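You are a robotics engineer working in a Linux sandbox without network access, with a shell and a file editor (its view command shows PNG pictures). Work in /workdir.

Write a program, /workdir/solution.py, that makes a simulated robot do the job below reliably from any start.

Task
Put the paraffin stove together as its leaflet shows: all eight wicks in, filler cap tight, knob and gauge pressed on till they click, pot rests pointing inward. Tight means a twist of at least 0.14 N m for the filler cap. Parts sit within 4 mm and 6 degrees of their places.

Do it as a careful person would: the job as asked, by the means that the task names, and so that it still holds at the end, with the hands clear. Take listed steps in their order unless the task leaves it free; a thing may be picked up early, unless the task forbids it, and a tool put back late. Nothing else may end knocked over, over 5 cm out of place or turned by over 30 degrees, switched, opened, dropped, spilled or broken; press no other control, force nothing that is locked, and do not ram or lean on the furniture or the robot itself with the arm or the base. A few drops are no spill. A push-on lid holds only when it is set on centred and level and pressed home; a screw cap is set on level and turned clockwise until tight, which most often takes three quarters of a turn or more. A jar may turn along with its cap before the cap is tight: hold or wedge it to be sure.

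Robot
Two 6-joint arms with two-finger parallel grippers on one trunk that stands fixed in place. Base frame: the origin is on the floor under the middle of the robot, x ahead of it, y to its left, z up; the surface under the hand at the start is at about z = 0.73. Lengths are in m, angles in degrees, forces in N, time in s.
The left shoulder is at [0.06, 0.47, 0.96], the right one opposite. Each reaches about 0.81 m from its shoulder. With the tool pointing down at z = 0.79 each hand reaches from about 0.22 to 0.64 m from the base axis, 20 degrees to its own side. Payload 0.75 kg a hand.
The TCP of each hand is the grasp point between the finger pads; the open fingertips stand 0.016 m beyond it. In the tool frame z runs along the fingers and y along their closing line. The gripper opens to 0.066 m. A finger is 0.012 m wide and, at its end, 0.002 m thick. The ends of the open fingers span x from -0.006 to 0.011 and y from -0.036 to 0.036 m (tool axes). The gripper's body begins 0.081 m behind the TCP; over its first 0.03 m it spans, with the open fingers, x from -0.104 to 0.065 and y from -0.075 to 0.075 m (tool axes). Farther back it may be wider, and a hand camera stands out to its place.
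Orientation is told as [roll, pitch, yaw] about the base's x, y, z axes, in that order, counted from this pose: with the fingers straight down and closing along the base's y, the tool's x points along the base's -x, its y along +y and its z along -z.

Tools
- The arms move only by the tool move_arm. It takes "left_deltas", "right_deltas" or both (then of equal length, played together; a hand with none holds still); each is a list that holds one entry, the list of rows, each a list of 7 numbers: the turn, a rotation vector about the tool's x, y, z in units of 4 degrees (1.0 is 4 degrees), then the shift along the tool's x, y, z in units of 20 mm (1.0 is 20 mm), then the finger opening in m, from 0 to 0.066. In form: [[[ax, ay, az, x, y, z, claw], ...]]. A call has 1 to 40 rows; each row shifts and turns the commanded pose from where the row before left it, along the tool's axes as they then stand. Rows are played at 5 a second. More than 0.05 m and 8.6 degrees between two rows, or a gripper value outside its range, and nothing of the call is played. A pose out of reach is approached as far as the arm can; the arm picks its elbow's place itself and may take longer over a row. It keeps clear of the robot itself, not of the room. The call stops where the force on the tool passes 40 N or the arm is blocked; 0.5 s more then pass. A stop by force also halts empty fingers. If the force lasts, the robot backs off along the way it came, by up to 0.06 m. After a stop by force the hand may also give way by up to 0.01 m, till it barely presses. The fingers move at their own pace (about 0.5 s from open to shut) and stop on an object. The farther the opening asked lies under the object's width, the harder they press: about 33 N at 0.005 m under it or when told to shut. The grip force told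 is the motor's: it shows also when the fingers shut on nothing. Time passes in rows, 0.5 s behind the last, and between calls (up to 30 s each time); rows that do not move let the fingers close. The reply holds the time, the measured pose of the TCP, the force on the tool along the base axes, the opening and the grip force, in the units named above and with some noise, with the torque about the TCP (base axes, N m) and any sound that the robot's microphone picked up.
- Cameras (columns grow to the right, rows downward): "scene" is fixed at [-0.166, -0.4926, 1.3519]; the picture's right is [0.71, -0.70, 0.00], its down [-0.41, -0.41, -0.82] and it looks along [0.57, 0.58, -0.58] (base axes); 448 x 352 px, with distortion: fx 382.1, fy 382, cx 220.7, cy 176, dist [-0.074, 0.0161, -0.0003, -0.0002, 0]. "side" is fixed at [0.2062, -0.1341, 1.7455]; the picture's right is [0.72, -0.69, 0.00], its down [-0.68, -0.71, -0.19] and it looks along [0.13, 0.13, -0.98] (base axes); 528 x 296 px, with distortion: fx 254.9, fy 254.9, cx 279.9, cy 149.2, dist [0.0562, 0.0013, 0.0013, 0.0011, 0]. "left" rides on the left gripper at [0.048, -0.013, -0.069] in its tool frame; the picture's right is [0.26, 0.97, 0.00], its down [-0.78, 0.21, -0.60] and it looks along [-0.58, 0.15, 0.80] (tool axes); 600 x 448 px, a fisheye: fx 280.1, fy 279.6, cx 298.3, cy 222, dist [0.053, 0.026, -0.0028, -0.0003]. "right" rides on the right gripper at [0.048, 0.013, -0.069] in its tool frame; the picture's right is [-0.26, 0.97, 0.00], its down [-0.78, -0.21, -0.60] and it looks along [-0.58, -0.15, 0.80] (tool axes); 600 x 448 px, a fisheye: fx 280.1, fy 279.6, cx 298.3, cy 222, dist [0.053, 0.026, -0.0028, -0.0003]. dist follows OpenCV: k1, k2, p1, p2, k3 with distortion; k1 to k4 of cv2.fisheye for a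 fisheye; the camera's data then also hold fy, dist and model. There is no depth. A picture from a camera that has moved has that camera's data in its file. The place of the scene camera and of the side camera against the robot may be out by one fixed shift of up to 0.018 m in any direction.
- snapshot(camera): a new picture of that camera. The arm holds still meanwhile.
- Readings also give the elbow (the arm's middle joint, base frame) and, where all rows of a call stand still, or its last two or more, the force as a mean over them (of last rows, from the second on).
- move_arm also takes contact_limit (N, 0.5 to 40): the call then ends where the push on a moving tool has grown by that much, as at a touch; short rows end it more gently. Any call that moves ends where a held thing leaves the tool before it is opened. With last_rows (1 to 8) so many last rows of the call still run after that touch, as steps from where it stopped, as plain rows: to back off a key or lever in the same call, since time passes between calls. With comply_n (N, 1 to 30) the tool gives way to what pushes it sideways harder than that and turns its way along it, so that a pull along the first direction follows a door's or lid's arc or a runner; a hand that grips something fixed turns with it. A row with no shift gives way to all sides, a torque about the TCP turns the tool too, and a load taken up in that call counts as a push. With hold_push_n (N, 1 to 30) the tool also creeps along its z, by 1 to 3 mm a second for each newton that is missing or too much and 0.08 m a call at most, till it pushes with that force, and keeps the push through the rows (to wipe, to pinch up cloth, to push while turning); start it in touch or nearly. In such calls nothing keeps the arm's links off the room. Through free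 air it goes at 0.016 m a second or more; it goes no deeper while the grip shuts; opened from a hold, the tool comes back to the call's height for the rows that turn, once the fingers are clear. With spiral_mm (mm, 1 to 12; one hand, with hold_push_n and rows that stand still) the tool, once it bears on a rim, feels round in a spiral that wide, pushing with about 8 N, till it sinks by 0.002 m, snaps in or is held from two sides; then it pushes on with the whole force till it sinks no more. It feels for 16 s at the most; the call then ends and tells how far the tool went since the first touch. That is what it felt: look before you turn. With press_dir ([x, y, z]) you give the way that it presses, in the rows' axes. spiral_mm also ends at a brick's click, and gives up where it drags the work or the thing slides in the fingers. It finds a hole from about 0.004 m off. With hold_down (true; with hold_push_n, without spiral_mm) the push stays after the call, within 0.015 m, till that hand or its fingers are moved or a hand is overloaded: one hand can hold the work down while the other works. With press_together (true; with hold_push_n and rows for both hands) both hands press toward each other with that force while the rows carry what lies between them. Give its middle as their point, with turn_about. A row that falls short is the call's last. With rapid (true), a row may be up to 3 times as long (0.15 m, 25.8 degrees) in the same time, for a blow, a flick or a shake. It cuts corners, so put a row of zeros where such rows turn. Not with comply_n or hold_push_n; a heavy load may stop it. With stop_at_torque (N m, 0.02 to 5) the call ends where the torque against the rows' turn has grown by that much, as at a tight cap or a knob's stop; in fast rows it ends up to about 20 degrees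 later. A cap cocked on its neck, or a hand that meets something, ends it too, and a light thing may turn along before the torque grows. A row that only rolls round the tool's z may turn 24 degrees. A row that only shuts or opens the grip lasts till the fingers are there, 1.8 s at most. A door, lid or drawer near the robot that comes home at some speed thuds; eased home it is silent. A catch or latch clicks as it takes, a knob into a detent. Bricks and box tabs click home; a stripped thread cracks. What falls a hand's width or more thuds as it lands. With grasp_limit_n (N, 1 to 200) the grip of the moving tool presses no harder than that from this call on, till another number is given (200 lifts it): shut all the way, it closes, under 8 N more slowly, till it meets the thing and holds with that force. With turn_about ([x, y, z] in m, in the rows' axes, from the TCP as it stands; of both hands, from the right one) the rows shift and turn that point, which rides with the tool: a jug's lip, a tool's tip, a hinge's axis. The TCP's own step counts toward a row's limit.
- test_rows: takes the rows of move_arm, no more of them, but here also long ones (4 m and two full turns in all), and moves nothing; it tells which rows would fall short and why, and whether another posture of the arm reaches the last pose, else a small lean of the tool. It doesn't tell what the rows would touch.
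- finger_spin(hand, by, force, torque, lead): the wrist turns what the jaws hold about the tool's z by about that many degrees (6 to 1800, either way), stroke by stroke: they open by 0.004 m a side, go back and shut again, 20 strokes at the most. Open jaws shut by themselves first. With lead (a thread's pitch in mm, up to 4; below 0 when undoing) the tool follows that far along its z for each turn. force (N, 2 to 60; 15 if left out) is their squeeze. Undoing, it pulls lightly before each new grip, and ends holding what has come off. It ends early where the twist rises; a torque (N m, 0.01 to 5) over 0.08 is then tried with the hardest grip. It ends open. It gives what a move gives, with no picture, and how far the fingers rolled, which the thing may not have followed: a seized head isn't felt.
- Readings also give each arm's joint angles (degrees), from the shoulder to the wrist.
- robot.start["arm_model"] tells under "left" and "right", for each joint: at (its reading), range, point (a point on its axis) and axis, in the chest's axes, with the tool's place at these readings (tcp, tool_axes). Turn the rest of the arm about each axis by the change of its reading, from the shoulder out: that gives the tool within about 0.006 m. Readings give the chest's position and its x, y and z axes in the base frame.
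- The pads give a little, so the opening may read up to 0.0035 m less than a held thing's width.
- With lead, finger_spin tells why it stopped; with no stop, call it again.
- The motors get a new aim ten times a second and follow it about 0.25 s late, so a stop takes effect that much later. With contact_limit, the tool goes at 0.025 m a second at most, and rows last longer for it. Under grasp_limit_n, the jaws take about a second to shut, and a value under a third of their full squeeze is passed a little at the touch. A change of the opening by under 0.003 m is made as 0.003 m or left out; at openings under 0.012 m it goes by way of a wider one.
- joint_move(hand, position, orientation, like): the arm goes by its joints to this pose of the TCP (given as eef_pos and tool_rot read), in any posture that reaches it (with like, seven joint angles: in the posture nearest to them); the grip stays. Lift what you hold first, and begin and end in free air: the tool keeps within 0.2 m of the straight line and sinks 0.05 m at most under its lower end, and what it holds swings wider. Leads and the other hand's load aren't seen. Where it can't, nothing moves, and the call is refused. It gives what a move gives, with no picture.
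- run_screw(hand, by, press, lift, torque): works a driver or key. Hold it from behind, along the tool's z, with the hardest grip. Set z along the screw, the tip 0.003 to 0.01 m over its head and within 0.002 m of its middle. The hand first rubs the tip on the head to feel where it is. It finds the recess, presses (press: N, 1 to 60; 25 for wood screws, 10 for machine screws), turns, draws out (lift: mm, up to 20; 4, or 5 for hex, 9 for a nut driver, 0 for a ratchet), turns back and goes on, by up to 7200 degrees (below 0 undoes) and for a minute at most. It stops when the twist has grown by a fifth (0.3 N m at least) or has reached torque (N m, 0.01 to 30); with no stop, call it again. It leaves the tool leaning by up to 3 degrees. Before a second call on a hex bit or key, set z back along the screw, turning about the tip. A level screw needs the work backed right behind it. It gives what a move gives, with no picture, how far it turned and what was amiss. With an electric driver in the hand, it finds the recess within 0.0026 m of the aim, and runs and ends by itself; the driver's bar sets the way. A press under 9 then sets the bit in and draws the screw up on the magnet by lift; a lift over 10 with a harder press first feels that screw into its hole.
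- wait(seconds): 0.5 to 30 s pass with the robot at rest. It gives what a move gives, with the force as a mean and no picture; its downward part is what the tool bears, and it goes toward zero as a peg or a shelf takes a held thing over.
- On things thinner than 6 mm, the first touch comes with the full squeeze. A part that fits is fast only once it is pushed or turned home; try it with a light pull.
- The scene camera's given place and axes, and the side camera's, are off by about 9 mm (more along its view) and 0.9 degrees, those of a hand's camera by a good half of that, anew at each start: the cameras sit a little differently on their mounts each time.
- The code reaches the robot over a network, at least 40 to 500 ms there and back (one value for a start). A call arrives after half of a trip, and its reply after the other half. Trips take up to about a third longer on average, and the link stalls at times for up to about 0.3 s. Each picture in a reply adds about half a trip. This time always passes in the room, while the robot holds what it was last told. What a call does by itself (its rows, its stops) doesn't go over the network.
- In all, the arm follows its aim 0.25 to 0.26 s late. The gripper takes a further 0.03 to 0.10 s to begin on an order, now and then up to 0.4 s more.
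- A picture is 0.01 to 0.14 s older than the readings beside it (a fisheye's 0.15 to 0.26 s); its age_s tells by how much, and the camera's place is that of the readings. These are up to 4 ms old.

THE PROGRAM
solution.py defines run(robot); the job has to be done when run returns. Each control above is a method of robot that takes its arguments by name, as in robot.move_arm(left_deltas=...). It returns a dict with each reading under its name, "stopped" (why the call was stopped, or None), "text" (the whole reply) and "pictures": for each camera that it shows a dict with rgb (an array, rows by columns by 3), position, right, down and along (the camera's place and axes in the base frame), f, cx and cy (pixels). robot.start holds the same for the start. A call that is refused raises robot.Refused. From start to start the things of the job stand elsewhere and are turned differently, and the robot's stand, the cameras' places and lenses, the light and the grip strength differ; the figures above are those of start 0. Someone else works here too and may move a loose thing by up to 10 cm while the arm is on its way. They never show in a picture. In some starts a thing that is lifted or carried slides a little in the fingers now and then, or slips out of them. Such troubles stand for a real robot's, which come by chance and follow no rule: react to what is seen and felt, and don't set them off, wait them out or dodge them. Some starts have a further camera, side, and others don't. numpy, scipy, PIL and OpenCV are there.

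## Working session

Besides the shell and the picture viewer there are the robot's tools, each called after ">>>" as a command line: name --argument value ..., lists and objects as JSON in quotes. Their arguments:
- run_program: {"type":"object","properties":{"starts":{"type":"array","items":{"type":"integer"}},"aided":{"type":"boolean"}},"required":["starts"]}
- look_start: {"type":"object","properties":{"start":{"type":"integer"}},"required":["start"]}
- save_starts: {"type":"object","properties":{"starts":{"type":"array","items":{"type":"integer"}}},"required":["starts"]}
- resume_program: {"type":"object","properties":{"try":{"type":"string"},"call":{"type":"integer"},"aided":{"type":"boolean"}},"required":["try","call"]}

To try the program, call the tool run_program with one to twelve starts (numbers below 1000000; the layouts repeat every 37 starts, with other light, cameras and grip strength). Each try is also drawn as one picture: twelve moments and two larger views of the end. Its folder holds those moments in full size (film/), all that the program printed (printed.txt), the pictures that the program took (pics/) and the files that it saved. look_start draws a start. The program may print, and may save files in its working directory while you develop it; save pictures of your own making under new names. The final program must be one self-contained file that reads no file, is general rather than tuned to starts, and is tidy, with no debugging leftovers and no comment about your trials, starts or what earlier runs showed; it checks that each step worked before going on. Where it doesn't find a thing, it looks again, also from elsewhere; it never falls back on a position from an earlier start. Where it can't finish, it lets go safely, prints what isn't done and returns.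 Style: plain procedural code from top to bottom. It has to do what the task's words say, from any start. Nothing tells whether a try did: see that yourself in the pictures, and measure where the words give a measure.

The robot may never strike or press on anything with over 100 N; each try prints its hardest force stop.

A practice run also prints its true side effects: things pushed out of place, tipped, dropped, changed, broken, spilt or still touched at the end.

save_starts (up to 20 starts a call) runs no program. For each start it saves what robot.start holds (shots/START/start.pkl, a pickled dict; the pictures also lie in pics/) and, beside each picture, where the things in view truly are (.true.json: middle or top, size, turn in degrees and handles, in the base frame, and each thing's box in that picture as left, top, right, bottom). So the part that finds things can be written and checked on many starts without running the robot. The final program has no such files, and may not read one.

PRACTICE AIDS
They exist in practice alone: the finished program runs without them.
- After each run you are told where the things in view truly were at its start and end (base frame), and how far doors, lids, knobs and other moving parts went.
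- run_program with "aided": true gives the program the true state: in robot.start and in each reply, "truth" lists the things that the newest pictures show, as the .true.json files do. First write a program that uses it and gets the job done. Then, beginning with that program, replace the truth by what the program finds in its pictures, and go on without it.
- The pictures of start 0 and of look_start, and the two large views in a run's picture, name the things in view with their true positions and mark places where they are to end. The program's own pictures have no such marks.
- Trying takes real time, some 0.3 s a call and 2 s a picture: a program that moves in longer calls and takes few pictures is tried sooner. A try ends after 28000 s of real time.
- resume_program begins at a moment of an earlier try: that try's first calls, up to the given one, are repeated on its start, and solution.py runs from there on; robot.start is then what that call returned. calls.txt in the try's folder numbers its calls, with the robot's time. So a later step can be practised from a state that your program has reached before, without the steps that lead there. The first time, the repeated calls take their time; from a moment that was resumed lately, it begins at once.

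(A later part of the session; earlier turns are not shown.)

```bash
cd /workdir; grep -h "TROUBLE" runs/052_start1[0-4][0-9]/log.txt | head; echo; grep "FORCED" runs/052_*/log.txt; echo; grep -v "step\|settle\|anchor\|route\|part wick" runs/052_start1017/log.txt | awk '$1>560' | cut -c1-170 | head -90
```

```text
  78 TROUBLE the cap is not where it was
 125 TROUBLE the tank is not where it was
 653 TROUBLE the outer sleeve is not where it was

runs/052_start1012/log.txt: 273 FORCED shift True [-0.     0.001]
runs/052_start1012/log.txt: 285 FORCED shift True [-0.011  0.042]
runs/052_start1013/log.txt: 294 FORCED shift True [ 0.032 -0.004]
runs/052_start1014/log.txt: 324 FORCED shift True [0.032 0.002]
runs/052_start1015/log.txt: 280 FORCED shift True [-0.001 -0.002]
runs/052_start1015/log.txt: 292 FORCED shift True [-0.012  0.08 ]
runs/052_start1016/log.txt: 198 FORCED shift True [ 0.033 -0.006]
runs/052_start1017/log.txt: 263 FORCED shift True [0.033 0.001]

 573    lowered in 20 [ 2.7  0.8 39. ] mouth 39.0 [1.6 8.1 7.2]
 582    load pot rest 0.81/154 [ 0.   2.3  0.  -5.4  0.1  0.6] truth-est [-1.5  0.7  0.1] tilt 2
 582    tank 0.67/646 [-0.268  0.101  0.137 -0.344]
 601    lowered in 17 [ 2.2  0.9 39.3] mouth 39.0 [0.9 8.2 7.6]
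 611    lowered in 7 [ 3.9  0.8 39.1] mouth 39.0 [1.9 8.9 8.6]
 622    lowered in 8 [ 1.9  0.2 39.2] mouth 39.0 [2.3 3.6 8.6]
 630    lowered in 5 [ 4.2  0.5 39. ] mouth 39.0 [1.4 9.2 6.9]
 647    lowered in 14 [-0.3 -1.   0.6] mouth 39.0 [-1.7 -0.3  1. ]
 656    tank 0.57/546 [ 0.959 -0.403  0.14  -0.853]
 656    seat pot rest 0.42/161 [  1.5   6.6  -1.6 -16.6   1.4   9.6] truth-est [ -3.9   1.2 -17.3] tilt 8
 662    tank 0.56/552 [-0.1  0.   0.  -1. ]
 662    seat pot rest 0.35/134 [  1.9   6.4  -1.2 -16.1   2.1  10.2] truth-est [ -4.1   0.8 -17.9] tilt 8
 662 TROUBLE the pot rest is not seen in its seat
 694    tank 0.53/1070 [ 0.   0.3 -0.5 -1. ]
 694    part pot rest 0.87/285 [-1.3  1.1 -0.5 -8.2 -3.1 -0.3] truth-est [-43.2  -6.    0.5] tilt 3
 694    part pot rest 0.84/251 [-1.3  0.8 -1.3  1.5 -0.  -0.1] truth-est [-1.8  0.6  1. ] tilt 3
 694    part pot rest 0.85/269 [ 0.4 -0.1 -0.   2.9  1.2 -0.2] truth-est [-0.409  0.371  0.862] tilt 3
 694    seat pot rest 0.45/232 [  0.6   7.2  10.9 -18.3  -0.2  -0. ] truth-est [-2.4 -4.5 -7.4] tilt 8
 694    part pot rest 0.24/116 [ -0.8  -0.6  33.2  -0.4 -20.9   0.1] truth-est [33.7  9.6 -0.1] tilt 3
 694    part pot rest 0.28/136 [  2.3  11.8  -9.5 -33.8   3.6  -0. ] truth-est [43.6 28.8  5.5] tilt 3
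 694    part pot rest 0.28/149 [ 0.2 -0.8 -3.8 -8.5 -2.8  0.1] truth-est [38.  48.6 -0.6] tilt 3
 694    seat pot rest 0.27/142 [ 1.   0.2 -0.2  2.3 -8.5 -0. ] truth-est [-58.5 -63.  -10.5] tilt 8
 694    seat pot rest 0.28/169 [ 3.9 -0.6 -2.8 13.4 -1.2 -0. ] truth-est [-84.1  41.7 -10.5] tilt 8
 694    seat pot rest 0.23/96 [-0.   0.2  1.3 10.4 -5.2  0.1] truth-est [-122.5  -14.4  -10.6] tilt 8
 694    part pot rest 0.45/288 [ -0.1   7.7  -0.  -18.1  -0.2   9.6] truth-est [ -4.2  -0.4 -16.7] tilt 8
 694    part pot rest 0.68/441 [-0.2  0.2  1.6  1.1  0.9 -7. ] truth-est [-1.6  0.2  1.4] tilt 8
 694    part pot rest 0.56/302 [-0.5 -0.3  3.1  1.7 -0.7  1.4] truth-est [  5.3 -15.   -5.5] tilt 8
 694    part pot rest 0.49/243 [-0.7 -1.5 -0.8  0.8 -1.  -1.5] truth-est [33.1 19.3 -9.9] tilt 8
 694    part pot rest 0.50/283 [-0.3  0.3 -7.3 -0.3 -1.1 -7. ] truth-est [ 37.9 -12.9  -4.3] tilt 8
 694    part pot rest 0.54/331 [ -0.8   0.1 -14.3  -0.3  -1.7   0.6] truth-est [-1.9  5.3 -5.8] tilt 8
 694 again: pot rest [0.328 0.094 0.778] [0.142 0.005 0.99 ] False
 696 hop pot rest left cost 4.0 [0.002 0.    0.134] lean 0 from [0.328 0.094] to [0.425 0.186] goal [0.425 0.186]
 703    part pot rest 0.75/359 [-0.024  0.064 -0.286 -0.233 -0.189  0.401] truth-est [-1.5  0.5  1. ] tilt 8
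 705    part pot rest 0.78/502 [-0.03   0.04  -0.12  -0.02  -0.091 -0.056] truth-est [-1.6  0.6  1.1] tilt 8
 707    at grasp [-0.1  0.2 -0.2  0.   0.3  2.3]
 708    width 0.0092
 709    lifted, width 0.0092
 709 DROP pot rest 6
 711 TROUBLE the left arm was stopped: dropped
 759    tank 0.45/887 [-0.132  0.17   0.59  -0.471]
 759 again: tank 0.41 [ 0.  -0.  -2.1]
 759    tank 0.45/877 [ 0.   0.2  2.7 -0.5]
 759    part pot rest 0.83/247 [ 1.7 -0.8  0.1 -3.   3.  -0.3] truth-est [-40.7  -6.3   0.3] tilt 3
 759    part pot rest 0.80/160 [ 0.7 -1.2  0.7  2.7 -1.9 -0.4] truth-est [-1.   0.2  1.1] tilt 3
 759    part pot rest 0.86/250 [ 0.1 -0.4 -1.   2.   0.3 -0.5] truth-est [-0.7  0.1  1.3] tilt 3
 759    part pot rest 0.28/227 [ 12.  -13.1  -2.9  40.9  42.8  24.2] truth-est [-18.9   4.9 -21.9] tilt 18
 759    part pot rest 0.27/123 [ -3.9  -3.2  -2.8  -1.3 -10.1  -0.1] truth-est [35.4 10.2 -0.8] tilt 3
 759    part pot rest 0.30/155 [-2.9  4.9 -1.2 -3.6 -1.2  0.2] truth-est [64.4 39.4  2.6] tilt 3
 759    part pot rest 0.22/138 [ 4.9  1.1 -1.6  4.2 14.3 -0.1] truth-est [23.3 60.8  1.6] tilt 3
 759    seat pot rest 0.30/155 [ 3.7 -1.4  2.7  2.2  7.6 -0.1] truth-est [-66.1 -34.4 -12. ] tilt 18
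 759    seat pot rest 0.26/168 [-3.4  2.8  1.9 -5.5 -5.9 -0. ] truth-est [ -4.5  31.7 -10.4] tilt 18
 759    seat pot rest 0.28/169 [-2.2  1.1 -7.3 -3.6 -2.2 -0.1] truth-est [-74.3  88.5 -11.1] tilt 18
 759    seat pot rest 0.25/117 [-0.2  0.3 -0.7 11.3  0.3 -0. ] truth-est [-116.    22.4  -11.4] tilt 18
 759    part pot rest 0.28/227 [ 12.  -13.1  -2.9  40.9  42.8  24.2] truth-est [-18.9   4.9 -21.9] tilt 18
 759    part pot rest 0.71/572 [-0.5  0.8 -3.9 -1.2  0.3 -1.9] truth-est [-0.663  0.132  0.734] tilt 18
 759    part pot rest 0.41/326 [-0.8  1.5 -0.5 -1.6 -0.9  1.4] truth-est [ -4.  -14.4  -3.5] tilt 18
 759    part pot rest 0.62/308 [ 0.2  0.2 -7.3  1.8  0.5  5. ] truth-est [ -0.8 -24.6  -3.3] tilt 18
 759    part pot rest 0.37/228 [ 0.8 -0.6  0.   0.2  0.  -1.5] truth-est [ 39.   -5.8 -12.7] tilt 18
 759    part pot rest 0.60/383 [ -0.    2.6 -16.6  -3.7   0.5   5.1] truth-est [ 34.    4.  -10.1] tilt 18
 759 again: pot rest [0.329 0.15  0.784] [ 0.276 -0.143  0.95 ] False
 761 hop pot rest left cost 4.4 [0.002 0.    0.134] lean 10 from [0.329 0.15 ] to [0.427 0.186] goal [0.427 0.186]
 768    part pot rest 0.75/363 [-0.055  0.034  0.066  0.401  0.191  0.08 ] truth-est [-1.2  0.1  0.8] tilt 18
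 770    part pot rest 0.73/475 [-0.075 -0.035 -0.027  0.194 -0.191 -0.349] truth-est [-1.2  0.2  1.2] tilt 18
 772    at grasp [-0.2  0.3  0.   0.9 -0.5  3.2]
 773    width 0.0092
 774    lifted, width 0.0092
 775    watch 42 0.20
 783    load pot rest 0.77/167 [-0.021  0.313 -0.002 -0.454 -0.096  0.624] truth-est [-2.3  1.1  1.1] tilt 0
 783    tank 0.57/542 [-0.7 -0.2  2.4 -0.3]
 801    lowered in 16 [ 0.3 -1.8 26.1] mouth 39.0 [-0.2 -3.2  9.9]
 810    load pot rest 0.80/173 [ 0.  -0.2 -0.   0.8  0.2 -2.7] truth-est [-0.7  0.6  1.1] tilt 1
 810    tank 0.56/525 [0.012 0.014 0.234 0.091]
 825    lowered in 13 [ 0.9 -1.4 25.6] mouth 39.0 [ 1.4 -2.9  8.8]
 834    load pot rest 0.76/164 [ -0.    7.5  -0.  -18.   -0.1  -2.1] truth-est [-1.4  0.4  1.2] tilt 8
 834    tank 0.19/202 [-14.9  13.    7.9  -0.7]
 834    tank 0.16/35 [-0.6 -0.4 -2.2  0. ]
 837    tank 0.26/72 [-4.4 -2.3  4.1 -0.1]
 837 TROUBLE the tank is not where it was
 840    watch 48 0.14
 848    load pot rest 0.71/153 [ -0.    4.1   0.  -10.2  -0.2   1. ] truth-est [-1.8  0.6  0.8] tilt 4
 848    tank 0.18/164 [-3.1  1.1  0.6  0.4]
 848    tank 0.18/27 [-0.3 13.5  7.4 -0.1]
 851    tank 0.25/74 [-1.2 -5.5  2.5 -0.1]
 851 TROUBLE the tank is not where it was
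 854    watch 52 0.15
 862    load pot rest 0.75/155 [  0.    6.3  -0.  -15.6   0.    0.1] truth-est [-0.9  0.9  1.3] tilt 7
 862    tank 0.19/175 [-1.1 -0.3 -0.7  0. ]
 862    tank 0.17/27 [ 0.   1.5 -2.2  0.1]
 865    tank 0.24/70 [-12.4  -2.9   9.1  -0.1]
 865 TROUBLE the tank is not where it was
```

```bash
cd /workdir && ls && ls dev src && wc -l src/* && ls runs | tail -20
```

```text
dev
final.py
pics
runs
shots
solution.py
src
src_041
src_044
src_045
src_048
src_050
src_052
src_052pre
start0
v
dev:
__pycache__
arm0.py
build.py
build_dev.py
cal.py
cam.py
collect.py
env.py
fing1.py
fing2.pkl
fing2.py
fr1.py
geo1.pkl
geo1.py
geo2.pkl
geo2.py
geo3.py
geo4.py
geo5.pkl
geo5.py
harness.py
hops.py
kin.py
lay.py
lg.sh
lib.py
main.py
main_all.py
main_drop.py
main_mix.py
main_mix2.py
main_res.py
main_rests.py
mont.py
p26.sh
plot.py
prof.py
refit.py
reload.py
res.txt
sh.py
show.py
slides.py
stub.py
sub.py
sweep.py
t1.py
t10.py
t11.py
t12.py
t13.py
t14.py
t15.py
t16.py
t17.py
t18.py
t19.py
t2.py
t20.py
t21.py
t22.py
t23.py
t24.py
t25.py
t26.py
t27.py
t28.py
t29.py
t3.py
t30.py
t31.py
t32.py
t33.py
t34.py
t35.py
t36.py
t37.py
t38.py
t39.py
t4.py
t5.py
t6.py
t7.py
t8.py
t9.py
top.py
vw.py
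wk.py
worlds

src:
10_base.py
20_camera.py
30_calib.py
40_parts.py
45_survey.py
50_motion.py
60_plan.py
70_carry.py
80_tank.py
90_job.py
   247 src/10_base.py
   260 src/20_camera.py
   139 src/30_calib.py
   221 src/40_parts.py
   138 src/45_survey.py
   234 src/50_motion.py
   104 src/60_plan.py
   418 src/70_carry.py
   176 src/80_tank.py
   360 src/90_job.py
  2297 total
051_start1004
051_start1005
051_start1006
051_start1007
051_start1008
051_start1009
051_start1010
051_start1011
052_start1012
052_start1013
052_start1014
052_start1015
052_start1016
052_start1017
052_start111
052_start113
052_start118
052_start124
052_start144
052_start148
```

```bash
cd /workdir && cat src/90_job.py
```

```text
# ---------------------------------------------------------------- the job

def lay_out_seats():
    """The stations on the tank, in the leaflet's order."""
    def seat(kind, place, height, mouth, clear, play=0.0007, yaw=0.0, tilt=0.0):
        frame = world.tank @ pose(turn("z", yaw), at_height(place, height))
        return Record(kind=kind, pose=frame, depth=mouth - height, rise=clear - height, play=play, tilt=tilt, on_tank=True, misses=0)

    middle = (0, 0)
    world.seats = ([seat("cap", NECK, 0.0645, NECK[2], NECK[2]), seat("gauge", GAUGE_SPINDLE, DECK, 0.068, 0.068),
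                    seat("knob", KNOB_SPINDLE, DECK, 0.068, 0.068)]
                   + [seat("wick", tube, DECK, tube[2], 0.118) for tube in TUBES]
                   + [seat("inner sleeve", middle, PLATE, 0.1, 0.118, 0.002), seat("outer sleeve", middle, PLATE, 0.1, 0.167, 0.002),
                      seat("heat shield", middle, PLATE, RIM, 0.167, 0.002),
                      seat("flame spreader", middle, 0.157, 0.1663, 0.181, 0.002)]
                   + [seat("pot rest", socket, DECK, socket[2], socket[2] + 0.015, 0.001, heading(-socket), 0.8) for socket in SOCKETS])


def plan_screwing():
    """The cost of turning the filler cap, the hand for it and the bearing of its fingers midway through a stroke."""
    def cost(hand, bearing):
        return sum(strain(joints_for(hand, on_cap(bearing + swing, 0.07))) for swing in (-35, 0, 35))

    return min((cost(hand, heading(NECK) + flip) + flip / 180, hand, heading(NECK) + flip) for hand in HANDS for flip in (0, 180))


def on_cap(bearing, height):
    return world.tank @ hold_at(at_height(NECK, height), bearing, 0, 0).tool


def twist(hand, bearing, height, swings, **options):
    reply = slide(hand, *[on_cap(bearing + swing, height) for swing in swings], free=False, **options)
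    LOG("   twist %.0f w %.4f" % (swing_of(hand, bearing), arms[hand].width), reply[hand + "_ft_torque"], SOUND(reply)[:30])  #dev
    return reply


def swing_of(hand, bearing):
    return heading((inverse(on_cap(bearing, 0)) @ tool_now(hand))[:, 0]) * -1


def screw_cap(part):
    """Turns the cap in short strokes, for the burner's rim leaves no room for long ones; tells whether it got tight."""
    _, hand, bearing = plan_screwing()
    height, torque, torques = 0.076, 0.0, [0.0]
    travel(hand, backed(on_cap(bearing + 35, height), 0.045), 0.044)
    if not check_tank([snap(hand)]):
        raise Trouble("the tank is not where it was")
    close_in(hand, on_cap(bearing + 35, height + 0.001), 0.02)
    for _ in range(24):
        set_grip(hand, 0)
        if not 0.028 < arms[hand].width < 0.035:
            raise Trouble("the fingers missed the cap")
        reply = twist(hand, bearing, height, range(30, -36, -5), stop_at_torque=0.3)
        if reply["stopped"]:
            set_grip(hand, 0.041)
            twist(hand, bearing, height, [20])
            set_grip(hand, 0)
            for swing in range(15, -26, -4):
                torque = twist(hand, bearing, height, [swing])[hand + "_ft_torque"][2] - np.median(torques)
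                if torque > 0.33:
                    break
        else:
            torques.append(reply[hand + "_ft_torque"][2])
        set_grip(hand, 0.041)
        if torque > 0.2:
            break
        height = max(height - 0.0008, 0.068)
        twist(hand, bearing, height + 0.001, [0, 35])
    anchor(hand)
    twist(hand, bearing, height, [0])
    slide(hand, backed(on_cap(bearing, height), 0.06), step=0.01)
    part.hole.pose = world.tank @ pose(place=at_height(NECK, 0.057))
    views = [snap(hand)]
    check_tank(views)
    return (check_seat(part, views) or inspect(hand, part)) and torque > 0.2


def free_for(part, holes):
    """The holes that can take a part; a pot rest's bar needs room in the rack, too."""
    holes = [hole for hole in holes if hole.kind == part.kind and all(other is part for other in occupants(hole))]
    return [hole for hole in holes if hole.on_tank or part.kind != "pot rest"
            or gaps(with_radius(apply(hole.pose, SPINE[8:]), 0.012), solids(part)).min() > 0]


def lying_spots(part, flat=True):
    """Free places to lay a fallen part again, flat or as it leans and turned any way; a pot rest may go on the empty wick rack."""
    skin, rows = corners_of(part.kind), np.concatenate([solids(part), world.fences])
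    side = pose(turn("x", np.copysign(90, part.pose[2, 1])) if flat else part.pose[:3, :3]) @ pose(place=-skin.mean(axis=0))
    side = shifted(side, z=-apply(side, skin)[:, 2].min())
    spots = sorted(world.spots[::5], key=lambda spot: length(spot - part.pose[:3, 3]))[:200]
    spots += [apply(world.racks["wick"], [0, 0, 0.026])] * 24 * (flat and part.kind == "pot rest")
    frames = [pose(turn("z", 105 * k), spot) @ side for k, spot in enumerate(spots)]
    return [on_table(frame) for frame in frames for points in [apply(frame, skin)]
            if (points[:, :2] > world.low).all() and gaps(with_radius(points + [0, 0, 0.009], 0.008), rows).min() > 0]


def relay_spots(part):
    """Free places on the table to change the hand or the hold: some that both hands reach, and some near the part."""
    flat = lying_spots(part) if lying(part.pose) else []
    if part.kind in RACKS:
        return flat
    spots, room = free_spots(part, world.tank[None, :2, 3])
    reaches, cramped = [length(spots - SHOULDER[hand][:2]) for hand in HANDS], 3 * np.maximum(0.04 - room, 0)
    return (flat[:60] + cheapest_apart(spots, np.max(reaches, axis=0) + cramped, 10)
            + cheapest_apart(spots, length(spots - part.pose[:2, 3]) + 0.7 * np.min(reaches, axis=0) + cramped, 12))


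def next_way(part):
    """The way for a part to the free seat of its kind that is hardest to get to."""
    seats = free_for(part, world.seats)
    ways = plan_ways(part, seats)
    if max(way.cost for way in ways) > 11:
        ways = plan_ways(part, seats + free_for(part, world.holes) + relay_spots(part))[:len(seats)]
    if not any(way.goal is part.goal for way in ways):
        part.goal = max(ways, key=lambda way: (way.cost < np.inf, way.cost)).goal
    return next(way for way in ways if way.goal is part.goal)


def choose_top(part):
    """A sleeve is alike at both ends: of one that lies, takes that end for the top by which it is handier to stand it up."""
    first, cost = part.pose, next_way(part).cost
    part.pose = pivoted(first, turn("x", 180), [0, 0, height_of(part.kind) / 2])
    if next_way(part).cost > cost:
        part.pose = first


def difficulty(part):
    return next_way(part).cost + (plan_screwing()[0] if part.kind == "cap" else 0)


def make_room(part):
    """Where no hand can take a part to its seat: sets another part aside, shifts the tank, or makes do with less room."""
    for other in sorted(loose_parts(), key=lambda other: length(other.pose[:3, 3] - part.pose[:3, 3])):
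        if other is not part:
            other.held = True
            helps = difficulty(part) < np.inf
            other.held = False
            if helps and park(other, np.array([world.tank[:2, 3], part.pose[:2, 3]]), lambda: difficulty(part)):
                return
    if not shift_tank(lambda: difficulty(part)):
        if part.cramped:
            raise Trouble("no hand can take the %s to its place" % part.kind)
        part.cramped = True


def drag(part):
    """Takes a fallen pot rest wherever a hand gets at it and lays it down at a handier place."""
    def cost(hand, hold, station, margin):
        return best_stance(hand, part.kind, hold, station, rows, margin)[0]

    rows, stations = solids(part), lying_spots(part) + lying_spots(part, False)
    ways = [Record(cost=cost(hand, hold, station_of(part), False) + hold.cost + 3 * part.mishaps.count((hand, -number, False)),
                   hand=hand, hold=hold, number=-number) for hand in HANDS for number, hold in enumerate(rough_holds(part), 1)]
    for way in sorted([way for way in ways if way.cost < np.inf], key=lambda way: way.cost)[:12]:
        costs = [cost(way.hand, way.hold, station, True) + 10 * length(apply(station.pose, SPINE[11])[:2] - SHOULDER[way.hand][:2])
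                 + 3 * (1 - abs(station.pose[2, 1])) + 3 * (length(apply(station.pose - part.pose, SPINE)).max() < 0.05) for station in stations]
        if min(costs, default=np.inf) < np.inf:
            way.goal = way.station = stations[np.argmin(costs)]
            if not hop(part, way):
                raise Trouble("the pot rest does not lie as it was laid")
            return
    raise Trouble("no hand gets at the fallen pot rest")


def mount(parts):
    """Does the next thing toward having one more of these parts fast in its seat, a fallen one last; tells whether it is."""
    part = min([part for part in parts if not part.fitted] or parts,
               key=lambda part: (part is not world.wanted) - 2 * (not lying(part.pose)) + length(part.pose[:3, 3] - SHOULDER["right"]))
    if part.kind == "cap" and plan_screwing()[0] == np.inf:
        make_room(part)
    elif part.kind == "cap" and part.fitted:
        part.fitted = screw_cap(part)
        return part.fitted
    elif not part.fitted:
        if lying(part.pose) and part.kind not in RACKS:
            choose_top(part)
        way = next_way(part)
        if way.cost == np.inf and lying(part.pose) and part.kind == "pot rest":
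            drag(part)
        elif way.cost == np.inf:
            make_room(part)
        else:
            part.fitted = hop(part, way) and way.station is way.goal
    return part.fitted and part.kind != "cap"


def resting_place(hand):
    """The handiest free station for a hand's load as it is held; a slender part needs a hole to stay upright."""
    part = arms[hand].load
    stations = [on_table(part.pose if lying(part.pose) else upright(part.pose))] * (part.hole is None) + relay_spots(part)
    if part.kind in RACKS:
        stations += free_for(part, world.holes + world.seats)
    return min(stations, key=lambda station: best_stance(hand, part.kind, as_held(hand), station, solids(), False)[0]
               + 3 * station.on_tank + 20 * station.misses + 35 * (part.kind in RACKS and not station.depth))


def clear_hand(hand):
    """After a mishap: puts back what a hand still holds and takes the hand out of the way."""
    arm = arms[hand]
    anchor(hand)
    part = arm.load
    if part and gripping(hand):
        slide(hand, shifted(tool_now(hand), z=0.02), free=False)
        put(hand, resting_place(hand))
    elif part:
        part.held, part.fallen, arm.load = False, True, None
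    if tool_now(hand)[2, 3] < 0.97:
        set_grip(hand, max(arm.grip, arm.width + 0.009))
        slide(hand, backed(tool_now(hand), 0.03), free=False)
    go_home(hand)


def find_tank(views):
    if not check_tank(seeing(views, apply(world.tank, [0, 0, RIM]), 6)):
        match, frame = spot_tank(views, *WORKSPACE, heading(world.tank[:, 0]) + np.arange(-45, 46, 3))
        LOG("again: tank %.2f" % match, to_vector(inverse(world.tank) @ frame)[2:5] * [1, 1e3, 1e3])  #dev
        if match < 0.2:
            raise Trouble("the tank is not in sight")
        move_tank(frame)
        check_tank(seeing(views, apply(frame, [0, 0, RIM]), 6))


def find_racks(views):
    """Looks for a rack where none of the parts in it shows at its place any more."""
    for kind, rack in world.racks.items():
        parts = [part for part in world.parts if part.kind == kind and part.hole and not part.hole.on_tank and not part.fallen]
        if parts and 2 * sum(check_part(part, seeing(views, top_of(kind, part.pose))) for part in parts) < len(parts):
            swing, holes = 30 * (len(parts) > 1), np.array([part.hole.place for part in parts])
            match, frame = spot_rack(kind, views, rack[:3, 3], 0.12, heading(rack[:, 0]) + np.arange(-swing, swing + 1, 3), holes)
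            LOG("again: %s %.2f" % (kind, match), to_vector(inverse(rack) @ frame)[2:5] * [1, 1e3, 1e3])  #dev
            if match > 0.35:
                move_rack(kind, frame)


def possible(part, frame):
    """Whether a part can be at a pose: neither sunk into the table nor where another of its kind is."""
    skin = apply(frame, corners_of(part.kind))
    others = [apply(other.pose, corners_of(part.kind)) for other in world.parts if other.kind == part.kind and other is not part]
    return skin[:, 2].min() > TABLE - 0.008 and all(np.median(length(skin[:, None] - other).min(axis=1)) > 0.01 for other in others)


def find_slender(part, views):
    """Looks for a wick or pot rest where it was, in the free holes, and for a pot rest also lying about."""
    holes = free_for(part, world.holes + world.seats)
    guesses = [(part.hole, part.pose)] + [(hole, at_rest(hole, hole.pose)) for hole in holes if hole is not part.hole]
    if part.kind == "pot rest":
        part.fallen = True
        guesses += [(None, frame) for frame in [part.pose] + spot_fallen(part, views)]
    fits = [fit_standing(part, hole, seeing(views, top_of(part.kind, frame), 5), frame) for hole, frame in guesses]
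    fits = [fit for fit, (hole, _) in zip(fits, guesses) if fit and (hole or fit.count > 150) and possible(part, fit.pose)]
    if fits:
        part.pose = max(fits, key=lambda fit: fit.share).pose
        near = [hole for hole in holes if length(apply(part.pose - hole.pose, [0, 0, hole.depth])[:2]) < 0.007 and not lying(part.pose)]
        part.hole = max(near, key=lambda hole: hole.pose[:3, 0] @ part.pose[:3, 0], default=None)
        LOG("again:", part.kind, part.pose[:3, 3], part.pose[:3, 2], part.hole is not None)  #dev


def fit_best(part, views, guesses, least):
    """Puts a loose part at the best fit near these poses; tells whether one was good enough."""
    fits = [fit_standing(part, None, seeing(views, top_of(part.kind, frame), 5), frame) for frame in guesses if frame is not None]
    fits = [fit for fit in fits if fit and fit.share > least]
    if fits:
        part.pose = max(fits, key=lambda fit: fit.share).pose
        LOG("again:", part.kind, part.pose[:3, 3], part.pose[:3, 2], [round(fit.share, 2) for fit in fits])  #dev
    return bool(fits)


def find_round(part, views):
    """Looks for a round part where it was and then all over; for the wanted one also farther off, and for a sleeve on its side."""
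    if part.hole and check_part(part, seeing(views, top_of(part.kind, part.pose))):
        return
    part.hole, wanted = None, part is world.wanted
    for area in [(part.pose[:3, 3], 0.13), WORKSPACE] + [TABLE_TOP] * wanted:
        views = views + (look_aside() if area is TABLE_TOP else [])
        if fit_best(part, views, [spot_round(part.kind, views, *area)], 0.5):
            return
        if wanted and SHAPES[part.kind].hollow:
            part.fallen = True
            if fit_best(part, views, spot_tipped(part.kind, views, *area), 0.58):
                return
    LOG("again:", part.kind, None)  #dev


def find_again(views):
    """Notes anew where the tank, the racks and the parts that are not yet fitted stand."""
    find_tank(views)
    find_racks(views)
    for part in world.parts:
        if part is world.wanted and part.kind in RACKS and not part.fitted:
            find_slender(part, views)
            if lying(part.pose):
                find_slender(part, views + views_round("right" if part.pose[1, 3] < 0 else "left", part))
        if not part.fitted and part.kind not in RACKS:
            find_round(part, views)


def persist(step, *arguments):
    """Repeats a step until it tells that it is done; after a mishap the hands are cleared and all is looked for again."""
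    mishaps, upset = 0, False
    for _ in range(30):
        try:
            if upset:
                for hand in HANDS:
                    clear_hand(hand)
                find_again(look_round([0, 90, -90, 45][(mishaps - 1) % 4]))
            upset = False
            for hand in HANDS:
                anchor(hand)
            if step(*arguments):
                return
        except (Trouble, world.robot.Refused) as trouble:
            LOG("TROUBLE", trouble)  #dev
            CHECKPOINT("trouble")  #dev
            mishaps, upset = mishaps + 1, True
            if mishaps > 7:
                raise
    raise Trouble("a step keeps failing")


def survey():
    """Calibrates the arms and finds all the parts, looking again from elsewhere where that fails."""
    for roll in (0, 90, -90):
        try:
            views = calibrate(roll)
            try:
                return find_parts(views)
            except Trouble as trouble:
                LOG("TROUBLE", trouble)  #dev
                return find_parts(look_round(roll or 45))
        except Trouble as trouble:
            LOG("TROUBLE", trouble)  #dev
            last = trouble
    raise last


def assemble():
    survey()
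    lay_out_seats()
    CHECKPOINT("surveyed")  #dev
    persist(bring_tank)
    for seat in world.seats:
        CHECKPOINT(seat.kind)  #dev
        persist(mount, [part for part in world.parts if part.kind == seat.kind])


def run(robot):
    set_up_arms(robot)
    try:
        assemble()
    except (Trouble, robot.Refused) as trouble:
        print("Gave up: %s." % trouble)
    for hand in HANDS * 3:
        try:
            clear_hand(hand)
        except (Trouble, robot.Refused) as trouble:
            print("While clearing the hands: %s." % trouble)
    undone = [part.kind for part in world.parts if not part.fitted] if world.parts else ["all parts"]
    print("Not fitted: %s." % ", ".join(undone) if undone else "The stove is put together.")
```

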